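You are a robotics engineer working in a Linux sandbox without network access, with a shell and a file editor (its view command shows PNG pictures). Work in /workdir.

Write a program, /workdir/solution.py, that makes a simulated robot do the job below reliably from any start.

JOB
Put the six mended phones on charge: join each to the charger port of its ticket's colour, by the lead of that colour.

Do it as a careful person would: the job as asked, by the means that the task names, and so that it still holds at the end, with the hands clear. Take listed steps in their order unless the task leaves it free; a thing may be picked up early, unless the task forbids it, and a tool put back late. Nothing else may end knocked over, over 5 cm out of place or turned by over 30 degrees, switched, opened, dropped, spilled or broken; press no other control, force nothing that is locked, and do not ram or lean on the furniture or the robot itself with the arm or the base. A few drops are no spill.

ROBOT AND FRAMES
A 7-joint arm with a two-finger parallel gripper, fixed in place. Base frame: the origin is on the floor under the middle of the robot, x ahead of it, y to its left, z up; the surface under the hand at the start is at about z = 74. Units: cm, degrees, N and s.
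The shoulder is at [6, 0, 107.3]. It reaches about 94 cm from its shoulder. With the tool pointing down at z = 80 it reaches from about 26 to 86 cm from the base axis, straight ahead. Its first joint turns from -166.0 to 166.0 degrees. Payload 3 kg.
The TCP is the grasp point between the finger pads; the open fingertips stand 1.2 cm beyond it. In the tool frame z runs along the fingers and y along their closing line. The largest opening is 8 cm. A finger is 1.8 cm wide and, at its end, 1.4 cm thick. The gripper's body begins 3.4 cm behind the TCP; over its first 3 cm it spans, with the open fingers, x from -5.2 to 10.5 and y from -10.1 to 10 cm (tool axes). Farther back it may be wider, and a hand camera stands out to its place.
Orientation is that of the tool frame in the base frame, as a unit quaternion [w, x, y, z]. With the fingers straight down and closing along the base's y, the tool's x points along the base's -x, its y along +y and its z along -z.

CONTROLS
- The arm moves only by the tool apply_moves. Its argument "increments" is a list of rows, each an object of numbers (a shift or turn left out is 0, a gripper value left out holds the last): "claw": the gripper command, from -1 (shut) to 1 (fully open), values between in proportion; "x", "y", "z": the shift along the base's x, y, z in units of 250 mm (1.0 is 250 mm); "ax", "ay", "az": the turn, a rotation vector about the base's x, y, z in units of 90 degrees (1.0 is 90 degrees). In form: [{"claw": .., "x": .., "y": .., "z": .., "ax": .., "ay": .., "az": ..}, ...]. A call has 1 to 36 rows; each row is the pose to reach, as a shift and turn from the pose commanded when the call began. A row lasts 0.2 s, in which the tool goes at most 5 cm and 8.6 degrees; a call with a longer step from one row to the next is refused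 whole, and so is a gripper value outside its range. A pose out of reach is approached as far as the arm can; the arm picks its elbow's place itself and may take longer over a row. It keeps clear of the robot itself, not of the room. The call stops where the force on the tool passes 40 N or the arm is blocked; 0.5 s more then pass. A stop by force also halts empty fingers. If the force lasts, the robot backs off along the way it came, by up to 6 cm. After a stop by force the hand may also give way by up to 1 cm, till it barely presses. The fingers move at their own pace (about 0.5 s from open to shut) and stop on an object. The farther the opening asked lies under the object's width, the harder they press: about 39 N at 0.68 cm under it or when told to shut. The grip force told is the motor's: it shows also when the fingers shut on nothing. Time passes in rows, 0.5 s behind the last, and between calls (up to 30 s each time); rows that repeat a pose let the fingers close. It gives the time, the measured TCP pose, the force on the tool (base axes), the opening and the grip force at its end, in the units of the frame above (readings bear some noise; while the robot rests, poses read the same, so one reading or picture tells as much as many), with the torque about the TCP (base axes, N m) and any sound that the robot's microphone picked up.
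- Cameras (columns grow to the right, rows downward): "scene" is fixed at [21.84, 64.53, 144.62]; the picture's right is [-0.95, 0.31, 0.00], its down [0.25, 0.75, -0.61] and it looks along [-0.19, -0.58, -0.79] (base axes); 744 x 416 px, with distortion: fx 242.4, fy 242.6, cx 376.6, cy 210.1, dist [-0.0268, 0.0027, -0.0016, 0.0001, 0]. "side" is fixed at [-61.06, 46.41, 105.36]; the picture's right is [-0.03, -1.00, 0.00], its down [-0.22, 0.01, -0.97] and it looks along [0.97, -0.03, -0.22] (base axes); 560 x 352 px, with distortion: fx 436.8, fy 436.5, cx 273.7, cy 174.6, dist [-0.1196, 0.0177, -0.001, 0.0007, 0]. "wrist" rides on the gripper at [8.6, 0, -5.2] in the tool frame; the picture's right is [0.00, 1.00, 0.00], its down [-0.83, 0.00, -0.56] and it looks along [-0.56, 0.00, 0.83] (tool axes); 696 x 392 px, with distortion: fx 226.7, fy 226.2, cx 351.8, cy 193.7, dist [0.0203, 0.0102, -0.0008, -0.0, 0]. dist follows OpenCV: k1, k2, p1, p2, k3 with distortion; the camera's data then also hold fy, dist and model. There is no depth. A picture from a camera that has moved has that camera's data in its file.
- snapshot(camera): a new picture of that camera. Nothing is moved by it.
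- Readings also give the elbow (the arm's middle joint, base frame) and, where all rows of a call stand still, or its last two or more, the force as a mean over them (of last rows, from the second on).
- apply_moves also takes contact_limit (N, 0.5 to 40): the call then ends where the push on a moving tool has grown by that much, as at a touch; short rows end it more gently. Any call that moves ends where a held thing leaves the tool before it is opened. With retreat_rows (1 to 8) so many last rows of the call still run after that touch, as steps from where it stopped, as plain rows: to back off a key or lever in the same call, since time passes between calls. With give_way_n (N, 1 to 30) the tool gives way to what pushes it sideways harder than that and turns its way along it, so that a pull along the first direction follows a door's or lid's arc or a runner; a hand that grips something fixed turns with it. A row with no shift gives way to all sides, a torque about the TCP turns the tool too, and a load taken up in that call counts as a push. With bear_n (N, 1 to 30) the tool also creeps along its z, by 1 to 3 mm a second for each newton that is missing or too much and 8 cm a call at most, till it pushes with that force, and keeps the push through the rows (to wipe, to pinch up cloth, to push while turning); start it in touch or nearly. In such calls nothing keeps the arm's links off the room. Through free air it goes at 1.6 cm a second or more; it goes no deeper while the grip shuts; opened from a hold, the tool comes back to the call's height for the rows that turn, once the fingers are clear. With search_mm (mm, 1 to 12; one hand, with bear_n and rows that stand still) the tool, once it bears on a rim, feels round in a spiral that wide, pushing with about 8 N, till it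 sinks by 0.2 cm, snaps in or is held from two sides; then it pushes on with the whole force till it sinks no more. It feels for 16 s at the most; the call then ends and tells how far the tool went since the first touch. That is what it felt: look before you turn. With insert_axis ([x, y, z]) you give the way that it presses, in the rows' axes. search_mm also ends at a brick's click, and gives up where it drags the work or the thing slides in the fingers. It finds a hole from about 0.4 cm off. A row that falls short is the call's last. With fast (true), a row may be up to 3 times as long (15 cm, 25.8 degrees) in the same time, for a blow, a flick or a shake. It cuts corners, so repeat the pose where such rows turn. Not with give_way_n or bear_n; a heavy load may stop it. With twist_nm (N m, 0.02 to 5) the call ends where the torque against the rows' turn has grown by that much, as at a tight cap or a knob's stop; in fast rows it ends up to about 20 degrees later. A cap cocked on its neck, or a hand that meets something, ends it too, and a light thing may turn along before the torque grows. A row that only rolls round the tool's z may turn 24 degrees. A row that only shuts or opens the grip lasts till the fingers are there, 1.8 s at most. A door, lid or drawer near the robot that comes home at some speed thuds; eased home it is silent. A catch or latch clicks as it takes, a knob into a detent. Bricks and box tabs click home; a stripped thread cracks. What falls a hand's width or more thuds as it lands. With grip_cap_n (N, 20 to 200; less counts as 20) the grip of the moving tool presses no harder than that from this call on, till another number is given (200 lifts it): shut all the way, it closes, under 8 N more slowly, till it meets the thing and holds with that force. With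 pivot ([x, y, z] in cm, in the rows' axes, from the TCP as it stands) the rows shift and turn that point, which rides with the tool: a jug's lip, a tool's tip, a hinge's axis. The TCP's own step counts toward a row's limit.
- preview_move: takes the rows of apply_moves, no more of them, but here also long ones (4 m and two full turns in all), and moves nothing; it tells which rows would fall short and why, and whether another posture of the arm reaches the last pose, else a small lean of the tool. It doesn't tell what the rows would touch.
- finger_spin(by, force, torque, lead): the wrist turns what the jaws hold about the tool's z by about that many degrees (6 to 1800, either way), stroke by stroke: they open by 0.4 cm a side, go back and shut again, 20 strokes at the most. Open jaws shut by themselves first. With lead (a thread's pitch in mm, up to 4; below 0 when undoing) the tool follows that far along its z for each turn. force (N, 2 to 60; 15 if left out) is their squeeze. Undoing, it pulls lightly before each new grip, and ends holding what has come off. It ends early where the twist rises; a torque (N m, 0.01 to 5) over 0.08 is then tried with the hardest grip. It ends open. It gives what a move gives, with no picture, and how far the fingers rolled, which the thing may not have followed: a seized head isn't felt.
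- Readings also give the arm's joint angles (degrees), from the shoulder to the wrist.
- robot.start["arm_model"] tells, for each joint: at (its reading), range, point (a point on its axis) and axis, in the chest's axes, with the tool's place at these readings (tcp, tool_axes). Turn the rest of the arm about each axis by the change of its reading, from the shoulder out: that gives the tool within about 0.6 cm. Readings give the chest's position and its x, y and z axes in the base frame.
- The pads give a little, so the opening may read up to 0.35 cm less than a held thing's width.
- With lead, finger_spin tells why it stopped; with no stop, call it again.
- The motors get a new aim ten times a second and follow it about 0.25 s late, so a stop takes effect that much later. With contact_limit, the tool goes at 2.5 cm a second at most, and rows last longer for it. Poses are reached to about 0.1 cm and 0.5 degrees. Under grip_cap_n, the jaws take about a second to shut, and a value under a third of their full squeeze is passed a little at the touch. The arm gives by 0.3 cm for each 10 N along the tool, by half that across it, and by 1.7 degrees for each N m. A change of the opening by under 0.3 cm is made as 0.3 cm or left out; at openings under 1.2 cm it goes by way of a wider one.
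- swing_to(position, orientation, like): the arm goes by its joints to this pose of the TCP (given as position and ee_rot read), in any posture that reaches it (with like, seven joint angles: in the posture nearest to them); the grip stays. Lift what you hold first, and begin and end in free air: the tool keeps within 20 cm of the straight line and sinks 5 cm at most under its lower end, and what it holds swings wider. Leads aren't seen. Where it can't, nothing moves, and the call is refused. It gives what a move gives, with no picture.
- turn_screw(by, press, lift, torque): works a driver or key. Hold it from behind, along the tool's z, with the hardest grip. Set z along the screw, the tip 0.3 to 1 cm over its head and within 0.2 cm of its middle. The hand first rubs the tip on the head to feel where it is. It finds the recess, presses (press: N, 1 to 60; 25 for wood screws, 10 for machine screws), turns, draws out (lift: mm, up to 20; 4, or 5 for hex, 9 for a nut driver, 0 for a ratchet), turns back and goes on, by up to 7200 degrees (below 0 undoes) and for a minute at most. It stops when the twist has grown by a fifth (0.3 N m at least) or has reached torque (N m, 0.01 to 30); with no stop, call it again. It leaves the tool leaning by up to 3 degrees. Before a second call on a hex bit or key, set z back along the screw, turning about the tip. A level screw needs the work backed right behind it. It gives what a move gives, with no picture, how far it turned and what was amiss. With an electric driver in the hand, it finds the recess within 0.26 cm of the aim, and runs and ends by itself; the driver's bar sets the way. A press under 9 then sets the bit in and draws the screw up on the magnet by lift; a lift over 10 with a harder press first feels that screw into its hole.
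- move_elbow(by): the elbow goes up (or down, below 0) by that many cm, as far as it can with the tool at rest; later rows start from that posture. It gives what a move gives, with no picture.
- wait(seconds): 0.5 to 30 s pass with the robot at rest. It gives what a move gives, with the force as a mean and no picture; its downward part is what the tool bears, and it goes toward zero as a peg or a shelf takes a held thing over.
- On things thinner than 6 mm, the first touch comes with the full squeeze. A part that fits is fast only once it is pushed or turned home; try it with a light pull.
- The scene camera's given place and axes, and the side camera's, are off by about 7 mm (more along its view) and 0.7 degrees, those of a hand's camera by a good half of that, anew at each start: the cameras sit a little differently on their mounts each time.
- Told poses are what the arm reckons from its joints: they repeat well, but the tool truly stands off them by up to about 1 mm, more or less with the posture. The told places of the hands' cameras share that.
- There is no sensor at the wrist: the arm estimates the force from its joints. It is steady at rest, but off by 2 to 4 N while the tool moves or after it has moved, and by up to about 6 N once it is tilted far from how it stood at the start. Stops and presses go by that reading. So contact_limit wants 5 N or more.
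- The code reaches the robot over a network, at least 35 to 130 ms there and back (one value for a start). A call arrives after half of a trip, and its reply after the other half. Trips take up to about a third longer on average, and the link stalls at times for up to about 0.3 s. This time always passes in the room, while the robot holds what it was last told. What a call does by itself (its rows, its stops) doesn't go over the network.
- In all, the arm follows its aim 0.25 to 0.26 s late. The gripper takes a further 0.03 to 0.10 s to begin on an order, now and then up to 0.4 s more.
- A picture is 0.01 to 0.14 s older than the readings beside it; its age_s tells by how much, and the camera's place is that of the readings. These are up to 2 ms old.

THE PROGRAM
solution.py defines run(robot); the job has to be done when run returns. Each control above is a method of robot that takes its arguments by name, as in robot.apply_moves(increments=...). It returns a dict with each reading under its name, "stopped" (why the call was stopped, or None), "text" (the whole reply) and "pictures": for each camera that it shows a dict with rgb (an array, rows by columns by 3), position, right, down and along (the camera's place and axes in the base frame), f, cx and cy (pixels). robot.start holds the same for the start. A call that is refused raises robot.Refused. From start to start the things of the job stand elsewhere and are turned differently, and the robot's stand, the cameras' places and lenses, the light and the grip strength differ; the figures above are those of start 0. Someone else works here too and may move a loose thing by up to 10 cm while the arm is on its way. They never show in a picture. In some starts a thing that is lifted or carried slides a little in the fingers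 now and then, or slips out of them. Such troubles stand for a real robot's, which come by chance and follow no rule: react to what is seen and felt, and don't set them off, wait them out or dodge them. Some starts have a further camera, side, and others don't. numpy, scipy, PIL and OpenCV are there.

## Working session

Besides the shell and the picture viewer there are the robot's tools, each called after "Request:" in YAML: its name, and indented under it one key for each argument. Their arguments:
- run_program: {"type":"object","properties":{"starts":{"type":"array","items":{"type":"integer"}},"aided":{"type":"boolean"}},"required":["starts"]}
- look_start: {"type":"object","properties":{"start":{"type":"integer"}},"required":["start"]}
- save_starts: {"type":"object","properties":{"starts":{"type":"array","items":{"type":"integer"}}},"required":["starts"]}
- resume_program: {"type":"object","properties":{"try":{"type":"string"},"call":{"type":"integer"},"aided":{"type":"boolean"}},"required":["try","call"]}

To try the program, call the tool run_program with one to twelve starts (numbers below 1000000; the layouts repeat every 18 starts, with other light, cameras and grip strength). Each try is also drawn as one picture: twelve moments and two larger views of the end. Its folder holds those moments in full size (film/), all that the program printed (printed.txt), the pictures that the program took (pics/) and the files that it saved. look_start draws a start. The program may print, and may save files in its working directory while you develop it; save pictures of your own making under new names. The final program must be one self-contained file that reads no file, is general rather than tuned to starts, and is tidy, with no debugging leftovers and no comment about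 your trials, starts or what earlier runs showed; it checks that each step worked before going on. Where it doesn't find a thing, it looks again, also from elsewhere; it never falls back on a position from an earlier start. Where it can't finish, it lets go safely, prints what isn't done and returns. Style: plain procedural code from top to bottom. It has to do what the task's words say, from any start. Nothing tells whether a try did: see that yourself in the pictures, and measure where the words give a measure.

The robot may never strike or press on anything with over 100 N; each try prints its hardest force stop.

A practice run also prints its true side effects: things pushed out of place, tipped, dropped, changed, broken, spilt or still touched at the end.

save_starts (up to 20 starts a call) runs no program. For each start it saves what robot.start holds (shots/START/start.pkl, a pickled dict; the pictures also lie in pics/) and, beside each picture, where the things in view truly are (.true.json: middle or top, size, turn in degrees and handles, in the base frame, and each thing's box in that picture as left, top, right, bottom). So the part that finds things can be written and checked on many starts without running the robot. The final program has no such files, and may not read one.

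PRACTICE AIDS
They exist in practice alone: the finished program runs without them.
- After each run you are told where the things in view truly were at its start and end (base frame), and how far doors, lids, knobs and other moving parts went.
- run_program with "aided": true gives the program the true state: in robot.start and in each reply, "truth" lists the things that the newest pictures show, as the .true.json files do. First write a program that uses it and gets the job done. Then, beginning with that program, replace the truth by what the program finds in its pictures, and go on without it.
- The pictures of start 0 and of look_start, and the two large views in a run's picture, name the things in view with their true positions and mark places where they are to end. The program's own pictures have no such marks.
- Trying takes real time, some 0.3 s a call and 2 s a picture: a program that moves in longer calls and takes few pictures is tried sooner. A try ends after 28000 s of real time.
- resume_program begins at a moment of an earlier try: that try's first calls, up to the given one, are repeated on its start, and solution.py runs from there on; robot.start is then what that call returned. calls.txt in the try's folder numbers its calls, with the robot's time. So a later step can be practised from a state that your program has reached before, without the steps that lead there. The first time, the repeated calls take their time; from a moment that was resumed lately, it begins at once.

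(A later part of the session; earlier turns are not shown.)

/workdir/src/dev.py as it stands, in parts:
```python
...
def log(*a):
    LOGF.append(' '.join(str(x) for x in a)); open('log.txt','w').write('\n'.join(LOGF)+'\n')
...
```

```bash
cd /workdir && cat src/p4.py
```

```text
# ---------------------------------------------------------------- finding a plug and a way to take it

def name(plug):
    return f"{plug['kind']} {COLOURS[plug['colour']]} plug"


def leaned(matrix, angle):
    """The pose with the fingers leaned away from the robot by that angle."""
    outward = matrix[:2, 3] - shoulder()[:2]
    axis = np.array([outward[1], -outward[0], 0.0]) / np.linalg.norm(outward)
    result = matrix.copy()
    result[:3, :3] = Rotation.from_rotvec(axis * angle, degrees=True).as_matrix() @ matrix[:3, :3]
    return result


def reachable(origin, offset=np.eye(4)):
    """The pose at offset from origin, leaned about origin where the arm would not reach it otherwise."""
    options = (leaned(origin, angle) @ offset for angle in LEANS)
    return next((option for option in options if in_reach(option)), origin @ offset)


def look_from(goal):
    travel(goal, opening=8.0)
    return look()


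def rise(height):
    """Lift the hand to that height, and away from the robot where it is close to it."""
    here = aim()
    if here[2, 3] < height:
        move(reachable(pose([max(-25.0 - here[0, 3], 0.0), 0, height - here[2, 3]]) @ here), step=2.0, rest=0)
        unwind_arm()


def survey_bench(shift=0.0):
    """Pictures of the bench in front of the rack, each with the corners of the part that it shows best."""
    stations = np.linspace(-state["span"] - 3.8, state["span"] + 3.8, 5) + shift
    rise(CARRY_HEIGHT)
    return [(look_from(reachable(pose([-17.0 - shift, y + 6.0, 19.0], 90, 20))), (-36, y - 12), (-1, y + 12))
            for y in (stations if aim()[1, 3] < 6 else stations[::-1])]


def find_edge(survey):
    """How far from the rack the bench ends, by the strongest step in brightness along its front."""
    xs = np.arange(-45.0, -24.0, 0.2)
    grey = np.hstack([sample(view["grey"], project(view, grid(xs, np.arange(low[1] + 3, high[1] - 3, 0.3), 0.0)))
                      for view, low, high in survey])
    return xs[np.abs(grey[4:] - grey[:-4]).clip(0, 0.2).mean(1).argmax() + 2]


def loose_plugs(survey):
    """The plugs that lie on the bench, of the leads that are not yet joined at both ends."""
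    plugs = []
    for colour in range(len(COLOURS)):
        kinds = [kind for kind in PLUGS if (colour, kind) not in state["home"]]
        if kinds:
            blobs = [blob for view, low, high in survey for blob in match_plugs(view, colour, low, high)]
            plugs += assign_plugs(blobs, kinds)
    return plugs


def wrist_allows(matrix):
    return WRIST_RANGE[0] < wrist_turn(matrix) < WRIST_RANGE[1]


def facing(placed):
    """The level pose under a pose, pointing its way or, where the wrist can't, the other way."""
    level = pose([placed[0, 3], placed[1, 3], 0], np.degrees(np.arctan2(placed[1, 0], placed[0, 0])))
    return level if wrist_allows(level) else level @ pose(yaw=180)


def look_twice(level):
    """Two close pictures of a level pose on the bench: one from the side, one from behind."""
    sides = [level @ pose(yaw=turn) for turn in (-50, 50)]
    sides = [side for side in sides if wrist_allows(side) and abs(wrist_turn(side) - wrist_turn(level)) < 90]
    side = min(sides, key=lambda option: abs(apply(option, [-8.5, 0, 0])[1]))
    goals = [reachable(side, pose([1.5, 0, 7.5])), reachable(level, pose([1.5, 0, 7.0]))]
    return [look_from(pose([0, max(0.0, state["wall"] + 1.0 - apply(goal, hand_outline())[:, 1].min()), 0]) @ goal)
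            for goal in goals]


def inspect(plug):
    """Look at a plug from close by and fit its pose anew; give the views, or None if it isn't there."""
    for _ in range(2):
        level = facing(plug["pose"])
        views = look_twice(level)
        blobs = match_plugs(views[1], plug["colour"], level[:2, 3] - 10, level[:2, 3] + 10)
        fitting = [blob[plug["kind"]] for blob in blobs
                   if blob[plug["kind"]]["score"] > max(0.3, max(other["score"] for other in blob.values()) - 0.1)]
        if not fitting:
            log('  not there', [{k: round(float(v['score']), 2) for k, v in b.items()} for b in blobs])
            break
        found = max(fitting, key=lambda it: it["score"] - 0.03 * np.linalg.norm((it["pose"] - level)[:2, 3]))
        level_fit = pose([*found["pose"][:2, 3], PLUGS[plug["kind"]]["height"] / 2], angles(found["pose"])[0])
        fits = [fit_plug(plug["colour"], plug["kind"], level_fit @ pose([0, 0, lift], roll=roll), views,
                         [0.4, 0.4, 0.3, 8, 10, 10], [8, 6, 4, 3, 2, 2])
                for lift, roll in [(0.0, 0), (0.35, 90), (0.4, 45), (0.4, -45), (0.7, 0)]]
        plug["pose"], support = max(fits, key=lambda it: it[1].sum() + 0.15 * (it is fits[0]))
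        change = np.linalg.inv(level) @ facing(plug["pose"])
        log('  inspect', plug["pose"][:3, 3].round(2), angles(plug["pose"]).round(), support.round(2), round(float(found['score']), 2), [round(float(f[1].sum()),2) for f in fits])
        if support.min() > 0.3 and np.linalg.norm(change[:2, 3]) < 2.0 and abs(angles(change)[0]) < 25:
            return views
    state["mistaken"][plug["colour"]].append(level[:2, 3])
    return None


def obstacles(colour, views, level, plugs, target=None, top=3.7):
    """Maps in a level frame: where anything stands, and where anything does that must not get between the fingers."""
    xs, ys = np.arange(-70, 71) * CELL, np.arange(-45, 46) * CELL
    taken, foreign = np.zeros((2, len(xs), len(ys)), bool)
    besides = [without(view, [target], 0.12) for view in views] if target else views
    for z in np.arange(0.2, top, 0.3):
        points = apply(level, grid(xs, ys, z))
        first, second = (labels_at(view, points) for view in views)
        solid = (first == second) & (first >= 0)
        if z < 0.3:
            solid |= (first != BARE) & (second != BARE) & (np.maximum(first, second) >= 0)
        taken |= solid
        foreign |= solid & (first != colour) & (second != colour)
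        if target and z > target["pose"][2, 3] + 0.9:
            foreign |= solid & np.any([labels_at(view, points) >= 0 for view in besides], 0)
    cells = apply(level, grid(xs, ys, 0.0))
    for plug in plugs + seated_plugs():
        local, size = apply(np.linalg.inv(plug["pose"]), cells + [0, 0, plug["pose"][2, 3]]), PLUGS[plug["kind"]]
        body = ((np.abs(local[..., 0] - size["tip"] / 2) < (size["length"] + size["tip"]) / 2)
                & (np.abs(local[..., 1]) < size["width"] / 2 - 0.1) & (np.abs(local[..., 2]) < 0.5))
        taken |= body
        foreign |= body & (plug is not target)
    return np.float32(taken) + 10.0 * (cells[..., 0] > -RACK_LIP), np.float32(foreign)


def area(image, back, front, right, left):
    """The sum of a map from obstacles() over a rectangle, in square cm."""
    i, k, j, m = np.round(np.array([back, front, right, left]) / CELL).astype(int) + [70, 71, 45, 46]
    return float(image[max(i, 0):max(k, 0), max(j, 0):max(m, 0)].sum()) * CELL ** 2


def finger_area(image, first, last, side, opening, margin):
    """What the two fingers cover on their way along the plug from first to last."""
    back, front = min(first, last) - FINGER_WIDTH / 2 - margin, max(first, last) + FINGER_WIDTH / 2 + margin
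    inner, outer = opening / 2 - margin, opening / 2 + FINGER_THICK + margin
    return area(image, back, front, side + inner, side + outer) + area(image, back, front, side - outer, side - inner)


def plan_grasp(level, taken, foreign, width, holds, entries):
    """Choose where along a level pose the fingers come down, and where they close after sliding there."""
    misses = [apply(np.linalg.inv(level), place) for place in state["misses"]]
    best = None
    for (rank, hold), play in itertools.product(enumerate(holds), (0.55, 0.9, 1.3)):
        opening = width + play
        for entry in np.r_[hold, entries]:
            pushed = finger_area(taken, entry, hold, 0.0, opening, 0.0)
            caught = area(foreign, hold - 1.0, hold + 1.0, -opening / 2, opening / 2)
            base = (pushed + 16.0 * caught + 0.15 * rank + 0.2 * abs(play - 0.9) + 0.4 * abs(entry - hold)
                    + 1.5 * sum(np.hypot(x - entry, y) < 0.8 for x, y, _ in misses))
            for gap, side in [(opening, 0.0), (opening, 0.15), (opening, -0.15), (1.25, 0.0), (0.0, 0.0)]:
                cost = (base + 10.0 * finger_area(taken, entry, entry, side, gap, 0.05)
                        + 1.5 * finger_area(taken, entry, entry, side, gap, 0.2) + 0.3 * (gap != opening) + 0.3 * abs(side))
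                if best is None or cost < best["cost"]:
                    best = dict(cost=cost, hold=hold, opening=opening, entry=entry, gap=gap, side=side)
    return dict(best, level=level, squeeze=20 if width < 0.72 else 200)


def plan_plug_grasp(plug, views, plugs):
    size, level = PLUGS[plug["kind"]], facing(plug["pose"])
    way = np.sign(level[:3, 0] @ plug["pose"][:3, 0])
    width = abs(plug["pose"][2, 2]) * size["width"] + abs(plug["pose"][2, 1]) * size["height"]
    taken, foreign = obstacles(plug["colour"], views, level, plugs, plug)
    plan = plan_grasp(level, taken, foreign, width, way * (size["length"] / 2 - np.array([1.4, 1.7, 2.0])),
                      way * np.arange(-2.75, 3.6, 0.25))
    ahead = sorted([plan["hold"], way * (size["length"] / 2 + size["tip"])])
    plan["draw_back"] = -2.5 * way * (area(foreign, *ahead, -width / 2, width / 2) > 0.08)
    least = needed_lean(plug["colour"], plug["kind"]) + np.clip(-angles(plug["pose"])[1], 0, 12)
    plan["leans"] = (least, max(least, 12), 20, 3, -10)
    plan["cost"] += 20.0 * (grasp_pose(plan, plan["leans"], TILTS) is None)
    log('  plan', {k: round(float(v), 2) for k, v in plan.items() if k not in ('level','leans')}, 'way', way)
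    dump('obst', taken, foreign, plan)
    return plan


def hand_outline():
    """Points of the underside of the hand's body and of its camera."""
    return np.vstack([grid(np.linspace(-5.2, 5.2, 5), np.linspace(-10, 10, 11), 4.6).reshape(-1, 3),
                      [[-10.5, -2.2, 5.2], [-10.5, 2.2, 5.2], [-10.5, 0, 9.0], [5.2, -10, 11], [5.2, 10, 11]]])


def hand_is_clear(matrix):
    """Whether the hand's body stays off the bench, the rack and the wall."""
    x, y, z = apply(matrix, hand_outline()).T
    floor = np.where(x < -0.5, 1.0, np.where(np.abs(y) < 3.3 * PORT_PITCH, RACK_HEIGHT, 3.9))
    return bool((z > floor).all() and (y > state["wall"]).all())


def low_pose(level, lean, tilt, opening):
    """The hand's pose over a level pose, pitched by lean and tilted back from the rack, with its fingers at the bench."""
    matrix = level @ pose(pitch=-lean)
    matrix[:3, :3] = pose(pitch=-tilt)[:3, :3] @ matrix[:3, :3]
    tips = rectangle([0, 0, 0], [FINGER_WIDTH, 0, 0], [0, opening + 2 * FINGER_THICK, 0])
    matrix[2, 3] += TIP_GAP - apply(matrix, tips)[:, 2].min()
    return matrix


def needed_lean(colour, kind):
    """The least lean of the hand at which the arm reaches this socket with room to push."""
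    beyond = pose([0.8, 0, -0.4]) @ socket_pose(colour, kind)
    return next((lean for lean in range(3, 21, 3) if in_reach(beyond @ pose(pitch=-lean))), 21)


# ---------------------------------------------------------------- taking, carrying and plugging in

def grasp_pose(plan, leans, tilts):
    """The hand's pose for a planned grasp, with the first lean and tilt at which it has room and reach."""
    options = (low_pose(plan["level"] @ pose([plan["hold"], 0, 0]), lean, tilt, plan["opening"])
               for lean in leans for tilt in tilts)
    return next((option for option in options
                 if hand_is_clear(option) and in_reach(pose([0, 0, 5.0]) @ option) and in_reach(option)), None)


def close_on(plan, leans, tilts):
    """Bring the fingers down as planned and shut them; give the opening, or 0 if they did not get there."""
    level, grasp = plan["level"], grasp_pose(plan, leans, tilts)
    state["misses"].append(apply(level, [plan["entry"], 0, 0]))
    if grasp is None:
        log('  no grasp pose')
        return 0.0

    def along(x, y=0.0, z=0.0):
        return pose(level[:3, :3] @ [x - plan["hold"], y, z]) @ grasp

    move(along(plan["entry"], plan["side"], 6.0), along(plan["entry"], plan["side"], 3.5), opening=plan["gap"], rest=2)
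    if move(along(plan["entry"], plan["side"], 0.5), step=0.5, rest=0, contact_limit=7):
        move(along(plan["entry"], plan["side"]), step=0.13, contact_limit=7)
    if hand()[2, 3] > grasp[2, 3] + 0.25:
        return 0.0
    if plan["entry"] != plan["hold"] or plan["side"]:
        move(along(plan["entry"]), opening=plan["opening"], rest=2)
        if not move(grasp, step=0.5, contact_limit=8):
            return 0.0
    grip = set_fingers(0.0, grip_cap_n=plan["squeeze"])
    log('  grip', grip, hand()[:3, 3].round(2), force().round(1))
    return grip


def let_go(play):
    """Open the fingers a little and lift them off."""
    set_fingers(max(state["reading"]["grip_width"] + play, 1.3))
    move(pose([0, 0, 3.5]) @ aim(), step=0.7, rest=0, contact_limit=12)


def lower_to_bench():
    """Bring what the fingers hold down to the bench."""
    here = aim()
    if holding():
        place = pose([np.clip(here[0, 3], state["edge"] + 3.0, -8.0), here[1, 3], 1.5], angles(here)[0])
        move(reachable(place), step=1.0, contact_limit=8)


def take(plug, plan):
    """Grip a plug from above and lift it; give its pose in the hand, or None with the hand empty."""
    size = PLUGS[plug["kind"]]
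    grip = close_on(plan, plan["leans"], TILTS)
    rolled = abs(plug["pose"][2, 1])
    if not (0.55 < grip < size["grip"] + 0.35 if rolled > 0.25 else abs(grip - size["grip"]) < 0.1):
        let_go(0.8)
        return None
    state["misses"].pop()
    held = np.linalg.inv(hand()) @ plug["pose"]
    yaw, pitch, roll = angles(held)
    flat = abs(grip - size["grip"]) < 0.04
    held = pose([held[0, 3], 0, held[2, 3]], 180.0 * (abs(yaw) > 90), pitch, 0.0 if flat else roll)
    dump('grip', plug, held)
    if plan["draw_back"]:
        move(pose(plan["level"][:3, :3] @ [plan["draw_back"], 0, 0.05]) @ aim(), step=0.5, rest=0, contact_limit=8)
    move(pose([min(0.0, -4.5 - aim()[0, 3]), 0, 3.0]) @ aim(), step=1.0, rest=0, contact_limit=10)
    return held


def trace_cable(plug, view):
    """Level poses along the cable behind a plug, as far as the view shows it."""
    behind = grid(np.arange(-1.5, 0.0, 0.1), np.linspace(-0.15, 0.15, 3), 0.2)
    turns = np.arange(-30, 31, 5)
    here = pose([*apply(plug["pose"], [-PLUGS[plug["kind"]]["length"] / 2 - RELIEF_LENGTH, 0, 0])[:2], 0],
                angles(plug["pose"])[0])
    path = []
    while len(path) < 20:
        seen = np.array([labels_at(view, apply(here @ pose(yaw=turn), behind)).ravel() for turn in turns])
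        best = np.argmax((seen == plug["colour"]).mean(1) + 0.5 * (seen >= 0).mean(1) - 0.004 * np.abs(turns))
        if np.mean(seen[best] < 0) > 0.6:
            break
        here = here @ pose(yaw=turns[best]) @ pose([-0.5, 0, 0])
        path.append(here)
    return path


def drag_out(plug, plugs, worth):
    """Pinch a plug's cable where it lies free and draw the plug out to a clearer place, if that costs less than worth."""
    views = look_twice(facing(plug["pose"] @ pose([-5.0, 0, 0])))
    plans = []
    for count, spot in enumerate(trace_cable(plug, views[1])):
        taken, foreign = obstacles(plug["colour"], views, facing(spot), plugs, plug)
        plan = plan_grasp(facing(spot), taken, foreign, CABLE_WIDTH + 0.35, [0.0], [])
        between = apply(spot, grid(np.linspace(-0.8, 0.8, 9), np.linspace(-0.1, 0.1, 3), 0.2))
        missing = max(np.mean(labels_at(view, between) == BARE) for view in views)
        plans.append(dict(plan, cost=plan["cost"] + 0.06 * count + 2.0 * missing, spot=spot))
    plans.sort(key=lambda it: it["cost"])
    plan = next((it for it in plans if it["cost"] < worth and grasp_pose(it, LEANS, [0]) is not None), None)
    log('  drag plans', [round(float(it["cost"]), 1) for it in plans], round(worth, 1))
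    if plan is None:
        return False
    pulls = []
    for turn in range(-75, 76, 25):
        way = plan["spot"] @ pose(yaw=turn)
        foreign = obstacles(plug["colour"], views, way, plugs, plug)[1]
        for distance in (4.0, 6.0):
            shift = -distance * way[:3, 0]
            end = facing(pose(shift) @ plug["pose"])
            clutter = area(obstacles(plug["colour"], views, end, plugs, plug)[1], -2.0, 2.0, -2.6, 2.6)
            astray = (max(end[0, 3] + 6.0, 0.0) + max(state["wall"] + 10.0 - end[1, 3], 0.0)
                      + 3.0 * max(state["edge"] + 10.0 - plan["spot"][0, 3] - shift[0], 0.0))
            pulls.append((area(foreign, -distance - 0.9, 0.0, -1.8, 1.8) + clutter + astray + 0.004 * abs(turn), shift))
    cost, shift = min(pulls, key=lambda it: it[0])
    if cost > worth + 6.0:
        log('  no drag', round(cost, 1))
        return False
    log('  drag', plan["spot"][:2, 3].round(1), shift.round(1), round(min(it[0] for it in pulls), 1))
    dump('obst', *obstacles(plug["colour"], views, plan["level"], plugs, plug), plan)
    if 0.06 < close_on(plan, LEANS, [0]) < 0.6:
        move(pose(shift + [0, 0, 0.2]) @ aim(), step=0.5, contact_limit=8)
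    let_go(0.9)
    return True


def carry(goal):
    """Lift what the hand holds, take it over and lower it to goal; tell whether the lead let it get there."""
    for top, limit in ((CARRY_HEIGHT, 9), (6.0, 12), (4.5, 15)):
        start = aim()
        height = np.clip(0.5 * np.linalg.norm((goal - start)[:2, 3]), 4.5, top)
        stations = [pose([0, 0, max(0.0, height - it[2, 3])]) @ it for it in (start, goal)]
        if move(*stations, goal, step=2.0, rest=2, contact_limit=limit):
            return True
        if not holding():
            break
    return False


def check_hold(plug, held, view):
    """The plug's pose in the hand as the view shows it, or None if it is not fit to be plugged in."""
    size = PLUGS[plug["kind"]]
    fits = [fit_plug(plug["colour"], plug["kind"], hand_of(view) @ held @ pose([slide, 0, 0]), [view],
                     [0.3, 0.1, 0.1, 2, 5, 5], [10, 7, 4, 3, 2, 2]) for slide in (0.0, 0.5, -0.5)]
    placed, support = max(fits, key=lambda it: it[1][0] + 0.1 * (it is fits[0]))
    seen = np.linalg.inv(hand_of(view)) @ placed
    nose = labels_at(view, apply(placed, grid(np.arange(0.0, size["length"] / 2 + size["tip"], 0.05),
                                              np.linspace(-0.3, 0.3, 7), size["height"] / 2)))
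    covered = np.mean((nose >= 0) & (nose != plug["colour"]))
    log('  held', held[:3, 3].round(2), angles(held).round(1), '->', seen[:3, 3].round(2), angles(seen).round(1), support.round(2), 'cov', round(covered, 2), state["reading"]["grip_width"])
    seen = seen if support[0] > 0.35 else held
    if abs(state["reading"]["grip_width"] - size["grip"]) > 0.18 or abs(angles(seen)[2]) > 12:
        return None
    return seen if seen[0, 3] + size["length"] / 2 > FINGER_WIDTH / 2 + 0.1 else None


def put_down(plug, held, survey):
    """Lay the held plug on a bare patch of the bench, towards its socket and where it has not lain yet.

    A plug that is held on edge is let go from a rolled hand, so that it topples onto its face.
    """
    xs, ys = np.arange(-26.0, 0.0, 0.2), np.arange(-40.0, 40.0, 0.2)
    seen = np.array([labels_at(view, grid(xs, ys, 0.2)) for view, _, _ in survey])
    busy = np.float32((seen >= 0).any(0) & (seen != plug["colour"]).all(0))
    places = grid(xs, ys, 0.0)

    def distance(matrix):
        return np.linalg.norm(places[..., :2] - matrix[:2, 3], axis=2)

    cost = 200 * cv2.blur(busy, (35, 35)) + 0.5 * distance(aim())
    cost += 0.6 * distance(pose([-9, 0, 0]) @ socket_pose(plug["colour"], plug["kind"]))
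    cost += 100.0 * ((places[..., 0] > -7) | (places[..., 0] < -21) | (np.abs(places[..., 1]) > state["span"]))
    for earlier in state["tries"][name(plug)]:
        cost += 3.0 * np.maximum(9.0 - distance(earlier), 0.0)
    other = (plug["colour"], "slim" if plug["kind"] == "wide" else "wide")
    if other in state["home"]:
        cost += 10.0 * np.maximum(distance(socket_pose(*other)) - 27.0, 0.0)
    place = places[np.unravel_index(cost.argmin(), cost.shape)]
    way = np.sign(held[0, 0])
    goal = low_pose(pose(place, 0.0 if way > 0 else 150.0), np.clip(way * angles(held)[1], -15, 20), 0, 1.5)
    log('  put down', place.round(1))
    favoured = 0.1 * (-1) ** len(state["tries"][name(plug)])
    roll = max((0, 38, -38), key=lambda it: abs((pose(roll=it) @ held)[2, 2]) + favoured * np.sign(it))
    rolled = [pose([0, 0, z]) @ goal @ pose(roll=roll) for z in (4.5, 5.5, 6.5, 7.5) if roll]
    rolled = next((option for option in rolled if hand_is_clear(option)), None)
    if carry(pose([0, 0, 2.0]) @ goal if rolled is None else rolled) and rolled is not None:
        log('  rolled', roll)
    else:
        move(pose([*aim()[:2, 3], goal[2, 3] + 0.3], *angles(aim())[:2]), step=0.5, contact_limit=7)
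    let_go(1.5)


def lower_between(goal, make_room):
    """Lower the hand to goal; where it lands on the plugs beside it, come down behind them and ease them apart."""
    for back, side in [(0.0, 0.0), (1.1, 0.0), (1.1, 0.4), (1.1, -0.4), (2.2, 0.0)][make_room:]:
        move(pose([-back, side, 1.2]) @ goal, step=1.0, rest=0, contact_limit=10)
        move(pose([-back, side, 0.0]) @ goal, step=0.4, rest=2, contact_limit=6)
        if hand()[2, 3] < goal[2, 3] + (0.25 if back else 0.15):
            break
        log('  landed', back, side, (hand() - goal)[:3, 3].round(2))
    if back:
        for side in (0.85, -0.85, 0.0):
            move(pose([-back, side, 0.0]) @ goal, step=0.4, contact_limit=6)
    move(goal, step=0.4, rest=2, contact_limit=12)
    return hand()[2, 3] < goal[2, 3] + 0.25


def push_home(plug, seated):
    """Push the held plug along its axis to the hand pose seated, and on to its stop; tell whether it snapped in."""
    rest, peak, limit, snapped = force(), 0.0, 32.0, False
    trace = []
    for depth in np.arange((aim() - seated)[0, 3] + 0.2, 1.3, 0.15):
        through = send([pose([depth, 0, 0]) @ seated] * 2)
        push, gap = (rest - force())[0], (seated - hand())[0, 3]
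        peak = max(peak, push)
        trace.append((round(depth, 2), round(gap, 2), (rest - force()).round().astype(int).tolist()))
        if "snap" in state["reading"]["text"]:
            snapped, limit = True, min(limit, peak + 4.0)
        if not through or push > (22.0 if gap > PLUGS[plug["kind"]]["tip"] - 0.2 else limit):
            break
    log('  push', snapped, rest.round(1), (hand() - seated)[:3, 3].round(2), ' '.join(f'{a}:{b}:{c}' for a, b, c in trace).replace(', ', ','))
    move(pose(hand()[:3, 3] - aim()[:3, 3]) @ aim(), rest=2)
    return snapped


def plug_in(plug, held):
    """Carry the held plug to its socket and push it home; tell whether it snapped in."""
    size, socket = PLUGS[plug["kind"]], socket_pose(plug["colour"], plug["kind"])
    for attempt in range(3):
        if not carry(pose([-4.0, 0, 1.3]) @ socket @ np.linalg.inv(held)):
            return False
        view = look()
        held = check_hold(plug, held, view)
        if held is None:
            return False
        seated = sight_socket(plug["colour"], plug["kind"], view) @ np.linalg.inv(held)
        if not in_reach(pose([0.4, 0, 0]) @ seated):
            log('  out of reach')
            return False
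        clear = pose([-size["tip"] - 0.35, 0, 0]) @ seated
        if lower_between(clear, attempt > 0 and plug["kind"] == "wide"):
            if push_home(plug, seated):
                dump('snapped', plug, seated)
                set_fingers(size["grip"] + (0.33 if plug["kind"] == "wide" else 0.8))
                move(aim() @ pose([0, 0, 3.0]), step=0.5, rest=0)
                return True
            move(clear, step=0.4)
    return False


def sight_seat(plug):
    """A seated plug's pose relative to where it belongs, as seen from above; None if it is not seen in its socket."""
    view = look_from(reachable(pose([-3.0, plug["pose"][1, 3] + 2.0, 8.0], 90, 20)))
    socket = sight_socket(plug["colour"], plug["kind"], view)
    fits = [fit_plug(plug["colour"], plug["kind"], socket @ pose([-out, 0, 0]), [view], [0.3, 0.1, 0.05, 4, 2, 2],
                     [7, 5, 3, 2, 2]) for out in (0.0, 0.4, 0.8)]
    placed, support = max(fits, key=lambda it: it[1][0])
    log('  SEAT', name(plug), round((socket - placed)[0, 3], 2), angles(placed).round(), support.round(2))
    return np.linalg.inv(socket) @ placed if support[0] > 0.45 else None


def press_back(plug, offset):
    """Take a plug that has crept out of its socket by its sleeve, and push it home again."""
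    behind = PLUGS[plug["kind"]]["length"] / 2 + FINGER_WIDTH / 2 + 0.2
    hold = pose([-behind, 0, -0.8], pitch=-needed_lean(plug["colour"], plug["kind"]))
    start = plug["pose"] @ pose([*offset[:2, 3], 0], angles(offset)[0]) @ hold
    travel(pose([0, 0, 6.5]) @ start, opening=1.6)
    move(start, step=0.4, rest=2, contact_limit=8)
    if hand()[2, 3] < start[2, 3] + 0.4:
        set_fingers(0.0, grip_cap_n=20)
        log('  sleeve', state["reading"]["grip_width"])
        push_home(plug, plug["pose"] @ hold)
    let_go(0.8)
    rise(8.0)
```

```bash
cd /workdir && cat src/p6.py src/p5.py
```

```text
# ---------------------------------------------------------------- laying a lead out

def map_leads(parts):
    """For each colour, the points of the bench that its lead covers and the unbroken piece that each lies on."""
    low, high = np.min([part[1] for part in parts], 0), np.max([part[2] for part in parts], 0)
    points = grid(np.arange(max(low[0], state["edge"] + 0.2), high[0], CELL), np.arange(low[1], high[1], CELL), 0.2)
    label = np.full(points.shape[:2], UNSEEN)
    for view, low, high in parts:
        span = (points[0, :, 1] >= low[1]) & (points[0, :, 1] < high[1])
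        seen = labels_at(dict(view, label=view["faint"]), points[:, span])
        label[:, span] = np.where(label[:, span] == UNSEEN, seen, label[:, span])
    leads = []
    for colour in range(len(COLOURS)):
        _, pieces, stats, _ = cv2.connectedComponentsWithStats(np.uint8(label == colour))
        own = (pieces > 0) & (stats[pieces, 4] * CELL ** 2 > 0.4)
        leads.append(dict(colour=colour, cells=points[own], pieces=pieces[own]))
    return leads


def gaps(points, cells):
    """How far each of the points lies from the nearest of the cells."""
    return cKDTree(np.vstack([cells, [0.0, 0.0, 100.0]])).query(points)[0]


def measure_lead(lead, plugs):
    """Add to a lead its loose plugs and, for each cell, how far along the cable that lies from the place to lift it by.

    That place is the middle or, once one end is home, two thirds of the way to the other.
    """
    lead["ends"] = [plug for plug in plugs if plug["colour"] == lead["colour"]]
    lead["seats"] = [plug for plug in seated_plugs() if plug["colour"] == lead["colour"]]
    nodes = np.unique(np.round(lead["cells"] / 0.3), axis=0) * 0.3
    ends = [plug["pose"][:3, 3] for plug in lead["seats"] or lead["ends"]] or [nodes[nodes[:, 0].argmax()]]
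    steps, tree = np.linalg.norm(nodes[:, None] - nodes, axis=2), cKDTree(nodes)
    run = dijkstra(np.where(steps < 1.0, steps, 1.3 * steps * (steps < 4.0)), indices=tree.query(ends)[1], min_only=True)
    lead["off"] = np.abs(run - HALF_LEAD * (1.35 if lead["seats"] else 1.0)).clip(0, HALF_LEAD)[tree.query(lead["cells"])[1]]
    lead["front"] = np.mean(ends, 0)
    lead["middle"] = lead["cells"][lead["off"].argmin()]
    lead["overhangs"] = lead["middle"][0] < state["edge"] + 1.0 and lead["off"].min() > 2.0 and not lead["seats"]


def cable_spots(cells):
    """Level poses along the cable that covers these cells."""
    spots, left = [], cells
    while len(left):
        near = cells[np.linalg.norm(cells - left[0], axis=1) < 0.8]
        _, extent, axes = np.linalg.svd(near - near.mean(0), full_matrices=False)
        if len(near) > 12 and extent[0] > 2.5 * extent[1]:
            spots.append(pose([*near.mean(0)[:2], 0], np.degrees(np.arctan2(axes[0, 1], axes[0, 0]))))
        left = left[np.linalg.norm(left - left[0], axis=1) > 0.45]
    return spots


def plan_pinch(colour, level, views, plugs):
    """A grasp on a cable; it costs more where the cable is off the bench or may hide another strand under it."""
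    taken, foreign = obstacles(colour, views, level, plugs, top=1.2)
    plan = plan_grasp(level, taken, foreign, CABLE_WIDTH + 0.2, [0.0], [])
    hidden = min(area(foreign, -2.6, 0.0, -0.7, 0.7), area(foreign, 0.0, 2.6, -0.7, 0.7))
    between = [apply(level, grid(np.linspace(-0.6, 0.6, 7), np.array([side]), z)) for z in (0.2, 0.5) for side in (-0.1, 0.1)]
    shown = max(min(np.mean(labels_at(view, points) == colour) for view in views) for points in between)
    return dict(plan, cost=plan["cost"] + 60.0 * hidden + 8.0 * (1.0 - shown))


def choose_pinch(lead, centre, views, y, plugs):
    """The best pinch on a lead near centre, with the pose in which to lay that spot down at y."""
    colour, tree, plans = lead["colour"], cKDTree(lead["cells"]), []
    for spot in cable_spots(map_leads([(views[1], centre - 8, centre + 8)])[colour]["cells"]):
        distance, nearest = tree.query(spot[:3, 3])
        off = lead["off"][nearest]
        for level in (spot, spot @ pose(yaw=180)):
            turn = -90.0 * np.sign(np.cross(level[:3, 3] - lead["cells"].mean(0), level[:3, 0])[2])
            laid = pose([state["edge"] + 3.0 - 0.6 * max(off - 2.0, 0.0), y, 0], turn)
            if distance < 1.0 and off < lead["off"].min() + (14.0 if lead["overhangs"] else 7.0) and wrist_allows(level):
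                plan = plan_pinch(colour, level, views, plugs)
                plan["cost"] += 0.5 * min(off - lead["off"].min(), 7.0) + 0.002 * abs(wrist_turn(level) - wrist_turn(aim()))
                plans.append(dict(plan, cost=plan["cost"] + 1.0 * (not wrist_allows(laid)), off=off, laid=facing(laid)))
    return next((plan for plan in sorted(plans, key=lambda it: it["cost"])[:24]
                 if plan["cost"] < 4.0 + 4.0 * max(state["goes"][colour], 1) and grasp_pose(plan, LEANS, [0]) is not None), None)


def hang_and_lay(laid, length):
    """Lift the pinched lead till it hangs free, then lower it on an arc, plugs first, to end just over laid."""
    start = aim()
    y, yaw = max(start[1, 3], state["wall"] + 12.0), angles(start)[0]
    lift = [pose(start[:3, 3] + [0, 0, 4.0], yaw), pose([max(start[0, 3], -25.0), y, length], yaw),
            pose([-18.0, y, length + 6.0], yaw)]
    if not move(*map(reachable, lift), step=1.0, rest=0, contact_limit=8):
        if holding():
            move(pose([0, 0, 0.5]) @ start, step=1.0, contact_limit=12)
        return False
    arc = [pose([(length - 1.0) * (1 - np.sin(angle)), 0, 0.2 + length * np.cos(angle)]) @ laid
           for angle in np.radians(np.arange(10, 81, 10))]
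    unwind_arm()
    if (holding() and travel(reachable(pose([-18.0, laid[1, 3], length + 6.0], angles(laid)[0])), step=1.6)
            and move(reachable(pose([0, 0, 3.0]) @ arc[0]), step=1.6, rest=3) and move(*map(reachable, arc), step=1.3)):
        return holding()
    lower_to_bench()
    return False


def lay_out(lead, y, plugs):
    """Lift a lead by its middle, out of the others, and lay it straight at y; tell whether it now lies there.

    A lead that can't be had by its middle, or has one end home, is only drawn onto the bench or into the open.
    """
    middle, ahead = lead["middle"], (lead["front"] - lead["middle"]) * [1, 1, 0]
    across = np.degrees(np.arctan2(ahead[1], ahead[0])) + (-90 if middle[1] < -30 else 90)
    centre = middle + lead["overhangs"] * min(0.6 * lead["off"].min(), 5.0) * ahead / np.linalg.norm(ahead)
    views = look_twice(facing(pose([*centre[:2], 0], across)))
    plan = choose_pinch(lead, centre, views, y, plugs)
    if plan is None:
        log('  no pinch', middle.round(1))
        return False
    log('  pinch', middle[:2].round(1), round(lead["off"].min(), 1), 'spot', plan["level"][:2, 3].round(1), angles(plan["level"])[0].round(), 'off', round(plan["off"], 1), 'c', round(plan["cost"], 1), 'DRAG' if lead["overhangs"] and plan["off"] > 5.0 else angles(plan["laid"])[0].round())
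    dump('obst', *obstacles(lead["colour"], views, plan["level"], plugs, top=1.2), plan)
    done = False
    if 0.06 < close_on(plan, LEANS, [0]) < 0.5:
        state["misses"].pop()
        if lead["overhangs"] and plan["off"] > 5.0:
            ahead *= np.clip(-6.0 - lead["front"][0], 3.0, plan["off"] + 2.0) / np.linalg.norm(ahead)
            move(pose(ahead + [0, 0, 0.3]) @ aim(), step=0.8, contact_limit=8)
        elif lead["seats"] or plan["off"] > 7.5:
            log('  DRAW')
            if not carry(reachable(pose([-11.0 if aim()[0, 3] < -26.0 else -23.0, y, 1.5], angles(aim())[0]))):
                lower_to_bench()
        else:
            done = hang_and_lay(plan["laid"], HALF_LEAD + 1.4 + 0.9 * plan["off"])
    let_go(1.0)
    return done


# ---------------------------------------------------------------- the job

def forget_pulled_plugs(survey):
    """Count a plug as loose again where the pictures show its socket empty."""
    for plug in seated_plugs():
        top = grid(np.linspace(-0.8, 0.8, 9), np.linspace(-0.4, 0.4, 5), PLUGS[plug["kind"]]["height"] / 2)
        seen = np.array([labels_at(view, apply(plug["pose"], top)) for view, _, _ in survey])
        if np.sum(seen == plug["colour"]) < np.sum(seen == BARE):
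            log('  PULLED', name(plug), np.sum(seen == plug["colour"]), np.sum(seen == BARE))
            state["home"].remove((plug["colour"], plug["kind"]))


def ends_home(colour):
    return sum((colour, kind) in state["home"] for kind in PLUGS)


def laying_place(colour, others):
    """The y, best beyond the last phone on its side, at which a lead's plugs would lie clear, and how badly it fits."""
    ys = np.sign(state["phones"][colour][1]) * np.arange(10.0, state["span"] + 4.0, 0.5)
    ys = ys[ys > state["wall"] + 12.0]
    room = np.min([gaps(grid(np.arange(-13.0, -5.0), ys + side, 0.2), others).min(0) for side in (-4.5, 4.5)], 0)
    cost = 2.0 * np.maximum(4.0 - room, 0.0) + 0.3 * np.abs(np.abs(ys) - state["span"])
    return ys[cost.argmin()], cost.min()


def lies_ready(lead, others):
    """Whether a lead lies by itself, out on the side of its phone."""
    outward = max(plug["pose"][1, 3] * np.sign(state["phones"][lead["colour"]][1]) for plug in lead["ends"])
    return abs(outward - state["span"]) < 6.0 and gaps(lead["cells"], others).min() > 1.0


def harm(first, second):
    """What speaks against joining one loose lead before another."""
    touching = gaps(first["cells"], second["cells"]) < 0.5
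    breaks = sum(gaps(second["cells"], first["cells"][first["pieces"] == piece]) < 1.2 for piece in set(first["pieces"]))
    covered = touching & (gaps(first["cells"], second["cells"][breaks > 1]) < 0.6)
    off = first["off"] - first["off"].min()
    cost = 8.0 * (1.0 - off[covered].min(initial=12.0) / 12.0) ** 2 + 0.5 * (4.0 - off[touching].min(initial=4.0))
    cost += 3.0 * covered.any() + 5.0 * (second["overhangs"] and touching.any()) + laying_place(first["colour"], second["cells"])[1]
    own, other = (state["phones"][lead["colour"]][1] for lead in (first, second))
    return cost + 6.0 * (own * other > 0 and abs(own) > max(abs(other), state["span"] - 4.0)) + 0.01 * abs(own)


def next_lead(leads):
    """Finish a begun lead, else begin the order of leads that does the least harm; one that keeps failing waits."""
    loose = [lead for lead in leads if not lead["seats"]]
    harms = {(i, j): harm(loose[i], loose[j]) for i, j in itertools.permutations(range(len(loose)), 2)}
    totals = [(sum(harms[pair] for pair in itertools.combinations(order, 2)), order[0])
              for order in itertools.permutations(range(len(loose))) if order]
    costs = {lead["colour"]: min(total for total, first in totals if first == i) - min(totals)[0]
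             + 0.5 * state["goes"][lead["colour"]] ** 2 - 30.0 * (lead["colour"] in state["on_top"]) for i, lead in enumerate(loose)}
    costs.update({lead["colour"]: 10.0 * state["goes"][lead["colour"]] - 70.0 for lead in leads if lead["seats"]})
    log('  costs', {COLOURS[c][0]: round(float(v), 1) for c, v in costs.items()})
    return min(leads, key=lambda it: costs[it["colour"]], default=None)


def attend_to(plug, plugs, survey):
    """One go at a plug: draw it out if it is hemmed in, else take it and plug it in or lay it down better."""
    state["tries"].setdefault(name(plug), []).append(plug["pose"])
    views = inspect(plug)
    if not views:
        return
    plan = plan_plug_grasp(plug, views, plugs)
    if plan["cost"] > 6.0 and drag_out(plug, plugs, plan["cost"] - 2.0):
        return
    held = take(plug, plan)
    if held is None:
        return
    if held[0, 0] > 0 and abs(angles(held)[2]) < 20 and plug_in(plug, held):
        state["home"].add((plug["colour"], plug["kind"]))
        state["goes"][plug["colour"]] = 0
    else:
        put_down(plug, held, survey)


def work_on(lead, others, plugs, survey):
    """One go at a lead: take a plug of it if it lies ready for that, else move the lead."""
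    colour, goes, on_top = lead["colour"], state["goes"][lead["colour"]], lead["colour"] in state["on_top"]
    state["on_top"] = state["on_top"][1:] if on_top else []
    state["goes"][colour] += not on_top
    if lead["seats"]:
        ready = goes % 4 < 3
        seat, socket = (socket_pose(colour, kind)[1, 3] for kind in sorted(PLUGS, key=lambda it: it != lead["seats"][0]["kind"]))
        y = np.clip(socket, seat - 12.0, seat + 12.0)
    else:
        ready = on_top or goes % 6 > 3 or goes < 2 and len(lead["ends"]) == 2 and lies_ready(lead, others)
        y = laying_place(colour, others)[0]
    if ready and lead["ends"]:
        plug = min(lead["ends"], key=lambda it: abs(it["pose"][1, 3]) + 10 * len(state["tries"].get(name(it), [])))
        log(state['turn'], name(plug), 'of', len(plugs), plug["pose"][:3, 3].round(1), angles(plug["pose"]).round(), 't', state["reading"]["time_s"])
        attend_to(plug, [other for other in plugs if other is not plug], survey)
        return
    log(state['turn'], 'LAY', COLOURS[colour], round(y, 1), round(laying_place(colour, others)[1], 1), 't', state["reading"]["time_s"])
    if lay_out(lead, y, plugs):
        state["on_top"] = [colour] * 2


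def check_seats(allowance):
    """Look at each seated plug from close by, and push home those that stand out; give all that were amiss."""
    amiss = []
    for plug in sorted(seated_plugs(), key=lambda it: it["pose"][1, 3], reverse=bool(aim()[1, 3] > 0)):
        offset = sight_seat(plug)
        if offset is None or offset[0, 3] < -PLUGS[plug["kind"]]["slack"] - allowance:
            amiss.append(plug)
            if offset is not None:
                press_back(plug, offset)
    return amiss


def join_leads():
    """Survey the bench and do the next step, till every plug is seen to be home or the goes are used up."""
    blind = checks = 0
    for turn in range(MOST_GOES + 1):
        survey = survey_bench(4.0 * blind)
        forget_pulled_plugs(survey)
        dump('survey', survey, []); state['turn'] = turn
        last = blind > 2 or checks > 3 or turn == MOST_GOES
        if len(state["home"]) == 2 * len(state["phones"]) or last:
            amiss = check_seats(0.03 * checks)
            checks += 1
            if last or not amiss:
                state["home"] -= {(plug["colour"], plug["kind"]) for plug in amiss}
                return
            continue
        if turn == 0:
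            state["edge"] = find_edge(survey)
        plugs, leads = loose_plugs(survey), map_leads(survey)
        dump('survey', survey, plugs)
        seen = [lead for lead in leads if len(lead["cells"]) and lead["colour"] in state["phones"] and ends_home(lead["colour"]) < 2]
        for lead in seen:
            measure_lead(lead, plugs)
            state["wall"] = min(state["wall"], lead["cells"][:, 1].min() - 0.3)
        lead = next_lead(seen)
        blind = blind + 1 if lead is None else 0
        if lead is not None:
            work_on(lead, np.vstack([other["cells"] for other in leads if other is not lead]), plugs, survey)


def run(robot):
    state.update(robot=robot, reading=robot.start, frame=pose([0, 0, BENCH_Z]), aim_in_base=hand_in_base(robot.start),
                 home=set(), tries={}, misses=[], mistaken=[[] for _ in COLOURS], on_top=[], goes=[0] * len(COLOURS))
    state["told_mount"] = np.linalg.inv(hand_in_base(robot.start)) @ told_camera(robot.start["pictures"]["wrist"])
    state["mount"] = state["told_mount"]
    if not survey_rack():
        print("Not done: the charger and the phones were not found.")
        return
    try:
        join_leads()
        rise(19.0)
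    except robot.Refused as refusal:
        print("Stopped, as a move was refused:", refusal)
        lower_to_bench()
        let_go(1.0)
        rise(CARRY_HEIGHT)
    for colour, kind in itertools.product(range(len(COLOURS)), PLUGS):
        if (colour, kind) not in state["home"]:
            print(f"Not done: the {name(dict(colour=colour, kind=kind))} is not in its socket.")
    print('home', len(state["home"]), 't', state["reading"]["time_s"])
```

```bash
cd /workdir && ls runs | tail -20; cat lq.sh; W=200 sh lq.sh 033_start99 | head -120
```

```text
027_start68
028_start58
029_start69
030_start70
030_start71
030_start72
030_start74
030_start75
030_start77
030_start78
030_start80
030_start81
030_start84
031_start81
032_start81
033_start102
033_start117
033_start135
033_start79
033_start99
cd /workdir; python lg.py "$@" | grep -v -E '^[0-9]+ [WS][a-z]+ / [0-9]+ \[[^|]*\|OK [0-9]+N gap[-0-9.]+$' | sed -E 's/\|pinch \[[^]]*\] [0-9.]+ spot/|/' | grep -v -E '^[0-9]+ LAY [a-z]+ [-0-9.]+ [01]\.[0-9] w[0-9]+ \| \[[^]]*\] [-0-9.]+ off [012]\.[0-9] c [01]\.[0-9] [-0-9.]+$' | cut -c1-${W:-260}
== 033_start99
2 LAY green 32.5 0.1 w28 |UW -36 -36 | [-26.2 -26] -172.0 off 10.6 c 5.7 DRAG
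4 Worange / 10 [-10.9 -28.8 0.4] [-10 0 0] w42 |P39.91 e-2.75 h-0.2 |DP[0.4 0.5 0.5 0.6 0.6 0.7 0.7 0.8 0.8 0.9 1.0 1.0 1.1 1.2 1.4 5.9 12.0 20.2 28.9 34.1] 37.9 |drag [-16.6 -28] [-6 0.3 -0] 0.2
6 Worange / 9 [-4.3 -24.2 0.4] [-10 0 0] w59 |P10.28 e-0.8 h-0.8 |DP[12.4 12.5 12.6 13.0 13.4 13.8 14.2 14.2 14.3 17.2 20.8 21.0 24.8 33.2 44.6 45.1 53.9 54.9 59.8 61.0] 8.3 |OK 27N gap-0.05
7 LAY purple -32.5 0.1 w69 | [-32.2 15.8] 172.0 off 4.6 c 0.5 90.0
11 Wblue / 6 [-11.1 -34.7 0.4] [20 0 0] w99 |FAIL 36N gap0.16 |FAIL 33N gap0.14 |STOP!2: the force on the tool passed[-1.58 -4.69 2.33] |FAIL 30N gap0.09 |put down [-8.4 -3.4 0]
13 Sblue / 5 [-10.8 -29.8 0.3] [-50 0 0] w117 |I z0.56 p3 r-3 s0.85 |H dx-0.02 dz-0.11 p-2 r-0 s0.67 c0.0 g1.15 w |STOP[-2.21 -32.23 3.11] |landed 0.0 0.0 [0 0.04 0.8] |OK 17N gap0.19
19 Wyellow / 1 [-8.2 36.2 0.4] [-20 0 0] w163 |STOP[-2.7 1.44 2.65] |landed 0.0 0.0 [-0.07 -0.05 0.43] |OK 23N gap0.05
SEAT Sy-5 Sr-6 Sg-4 Wr7 Wo8 Wy3 Wg7 Wb6 Wp6 Sp-3 So10 Sb-5
```

```bash
cd /workdir && ls runs/033_start99 | head -20; grep -n -A32 '^11 wide blue' runs/033_start99/log.txt | cut -c1-420; cat runs/033_start99/printed.txt
```

```text
calls.txt
film
film.png
joints.txt
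log.txt
o013.png
o021.png
o029.png
o036.png
o043.png
o045.png
o052.png
o060.png
o070.png
o077.png
o085.png
o093.png
o100.png
o110.png
o118.png
87:11 wide blue plug of 6 [-11.1 -34.7   0.4] [20.  0.  0.] t 819.9 [w99] [w100]
88-  inspect [-11.15 -34.61   0.43] [23. -0.  3.] [0.91 0.92] 0.82 [1.83, 1.65, 1.85, 1.72, 1.83]
89-  plan {'cost': 0.0, 'hold': -0.2, 'opening': 2.49, 'entry': -0.2, 'gap': 2.49, 'side': 0.0, 'squeeze': 200.0, 'draw_back': -0.0} way 1.0
90-  grip 1.51 [-11.34 -34.6    0.25] [-1.2 -1.5 -0.5] [w101]
91-  held [0.14 0.   0.21] [  0.  -10.6   0. ] -> [0.12 0.09 0.15] [ -0.2 -11.2  -1.7] [0.81] cov 0.0 1.51
92-  socket [-0.08  0.01  0.03] [0.72]
93-  push False [-0.1 -1.2  1.1] [-0.16  0.05 -0.07] -1.02:1.02:[-1,1,0] -0.87:0.92:[-1,0,1] -0.72:0.78:[0,-1,3] -0.57:0.65:[2,1,3] -0.42:0.56:[4,0,0] -0.27:0.45:[6,0,2] -0.12:0.41:[7,0,1] 0.03:0.33:[9,1,1] 0.18:0.21:[13,0,-1] 0.33:0.19:[16,0,-2] 0.48:0.18:[22,1,-4] 0.63:0.18:[26,2,-6] 0.78:0.17:[29,2,-6] 0.93:0.16:[36,3,-8] [w102]
94-  held [0.12 0.09 0.15] [ -0.2 -11.2  -1.7] -> [0.18 0.09 0.11] [ -0.4 -11.8  -2.2] [0.81] cov 0.0 1.51
95-  socket [-0.07 -0.01  0.03] [0.76]
96-  push False [ 0.2  0.9 -0.7] [-0.14  0.08 -0.14] -1.02:0.98:[1,1,-1] -0.87:0.82:[0,1,0] -0.72:0.7:[1,0,2] -0.57:0.64:[1,2,2] -0.42:0.55:[3,1,2] -0.27:0.56:[9,2,-1] -0.12:0.55:[12,3,-2] 0.03:0.39:[15,3,-3] 0.18:0.28:[17,3,-4] 0.33:0.17:[20,3,-5] 0.48:0.17:[24,2,-6] 0.63:0.14:[27,4,-7] 0.78:0.14:[33,3,-9] [w103]
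97-  held [0.18 0.09 0.11] [ -0.4 -11.8  -2.2] -> [0.21 0.09 0.08] [ -0.4 -11.   -2.1] [0.78] cov 0.0 1.51
98-  socket [-0.07 -0.01  0.04] [0.77]
99-  STOP stopped in row 2: the force on the tool passed its limit at 42 N (the readings are from after the stop); the commanded pose is now the measured one [-1.58 -4.69  2.33] [-0.4  -4.75  2.44] [-2.3 -1.5  0.2]
100-  push False [-0.1 -0.1 -1.8] [-0.09  0.06 -0.11] -1.02:1.06:[0,0,0] -0.87:0.84:[0,0,0] -0.72:0.76:[-1,0,2] -0.57:0.63:[1,0,2] -0.42:0.55:[3,-1,1] -0.27:0.51:[4,-1,0] -0.12:0.38:[7,1,-2] 0.03:0.33:[9,1,-2] 0.18:0.29:[13,1,-3] 0.33:0.16:[13,1,-3] 0.48:0.13:[17,1,-4] 0.63:0.11:[23,3,-6] 0.78:0.1:[27,2,-8] 0.93:0.1:[30,3,-10] 1.08:0.09:[2,1,-2]
101-  put down [-8.4 -3.4  0. ] [w104] [w105] [w106] [w107] [w108]
102-  costs {'y': 6.2, 'g': 2.4, 'b': -29.5}
103-12 wide blue plug of 6 [-7.8 -3.4  0.4] [40.  0.  0.] t 962.6 [w109] [w110]
104-  inspect [-7.83 -3.42  0.39] [38. -0. -3.] [0.89 0.91] 0.86 [1.8, 1.26, 1.74, 1.59, 1.75]
105-  plan {'cost': 0.0, 'hold': -0.2, 'opening': 2.49, 'entry': -0.2, 'gap': 2.49, 'side': 0.0, 'squeeze': 200.0, 'draw_back': -0.0} way 1.0
106-  grip 1.51 [-8.06 -3.47  0.35] [0.7 0.3 2.6] [w111]
107-  held [0.21 0.   0.02] [0.  5.4 0. ] -> [0.29 0.09 0.01] [-0.8  4.9  0.4] [0.69] cov 0.0 1.51
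108-  socket [-0.03  0.01  0.02] [0.68]
109-  push True [ 0.9 -1.   0.3] [ 0.07  0.04 -0.06] -1.02:1.09:[0,0,1] -0.87:0.97:[0,0,1] -0.72:0.81:[0,0,1] -0.57:0.64:[2,0,0] -0.42:0.55:[4,0,2] -0.27:0.45:[5,-1,0] -0.12:0.37:[9,0,1] 0.03:0.25:[10,0,0] 0.18:0.07:[10,0,0] 0.33:0.06:[10,0,2] 0.48:-0.08:[13,-1,1] 0.63:-0.07:[17,-1,0] [w112] [w113] [w114] [w115] [w116]
110-  UW -31 22
111-  UW 35 13
112-  costs {'y': 6.2, 'g': 0.5, 'b': -70.0}
113-13 slim blue plug of 5 [-10.8 -29.8   0.3] [-50.   0.   0.] t 1028.2 [w117] [w118]
114-  inspect [-10.9  -29.61   0.56] [-46.   3.  -3.] [0.85 0.89] 0.74 [1.74, 1.42, 1.58, 1.58, 1.74]
115-  plan {'cost': 0.0, 'hold': -0.3, 'opening': 2.11, 'entry': -0.3, 'gap': 2.11, 'side': 0.0, 'squeeze': 200.0, 'draw_back': -0.0} way 1.0
116-  grip 1.15 [-11.12 -29.38   0.14] [-1.8  1.4 -0.8] [w119]
117-  held [0.33 0.   0.41] [0. 6. 0.] -> [0.31 0.08 0.3 ] [-0.2  3.9 -0.4] [0.67] cov 0.0 1.15
118-  socket [0.04 0.11 0.02] [0.81]
119-  STOP stopped in row 3: the force on the tool changed by as much as was asked; the commanded pose now lies on the row's line, as far along as the tool got [ -2.21 -32.23   3.11] [ -2.21 -32.27   2.32] [-0.4  0.8  2.1]
home 12 t 1544.8
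```

```bash
cd /workdir && cat > st_pitch.py <<'E'
import glob,re
rows=[]
for f in sorted(glob.glob('runs/0[23]*_start*/log.txt')):
    kind=None; held=None
    for l in open(f):
        m=re.match(r'\d+ (wide|slim) ',l)
        if m: kind=m.group(1)
        if l.startswith('  held'):
            g=re.findall(r'\[([^\]]*)\]',l)
            try: held=(list(map(float,g[2].split())),list(map(float,g[3].split())))
            except: held=None
        if l.startswith('  push') and held:
            ok='True' in l[:12]
            pk=max([int(x) for x in re.findall(r':\[(-?\d+),',l)] or [0])
            rows.append((f.split('/')[1],kind,held[0][0],held[1][1],held[1][2],ok,pk)); held=None
print(len(rows),sum(r[5] for r in rows))
for r in rows:
    if r[3]<-3 or not r[5]: print(r)
import numpy as np
for k in('wide','slim'):
    p=np.array([r[6] for r in rows if r[1]==k and r[5]]); print(k,np.percentile(p,[0,10,50,90,99,100]))
E
python st_pitch.py
```

```text
434 420
('022_start9', 'slim', 0.07, 0.4, -0.3, False, 24)
('022_start9', 'slim', 0.05, -0.4, -0.4, False, 28)
('027_start62', 'wide', 0.3, 7.7, 0.1, False, 32)
('027_start62', 'wide', 0.25, 11.0, -0.2, False, 33)
('027_start62', 'wide', 0.23, 13.2, 0.1, False, 32)
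('027_start62', 'wide', 0.23, 15.2, -0.5, False, 23)
('029_start69', 'wide', 1.28, -0.0, 0.4, False, 33)
('030_start71', 'wide', 1.2, -3.1, 0.0, True, 17)
('030_start80', 'wide', 0.26, 3.2, -2.5, False, 35)
('030_start84', 'wide', 0.32, -2.5, -0.2, False, 23)
('030_start84', 'wide', 0.31, -3.5, 0.2, False, 23)
('030_start84', 'wide', 0.29, -3.7, 0.3, False, 24)
('033_start135', 'wide', 0.22, -11.1, -0.7, True, 28)
('033_start99', 'wide', 0.12, -11.2, -1.7, False, 36)
('033_start99', 'wide', 0.18, -11.8, -2.2, False, 33)
('033_start99', 'wide', 0.21, -11.0, -2.1, False, 30)
wide [ 8. 10. 17. 25. 31. 35.]
slim [ 7.    8.   10.5  17.   19.93 22.  ]
```

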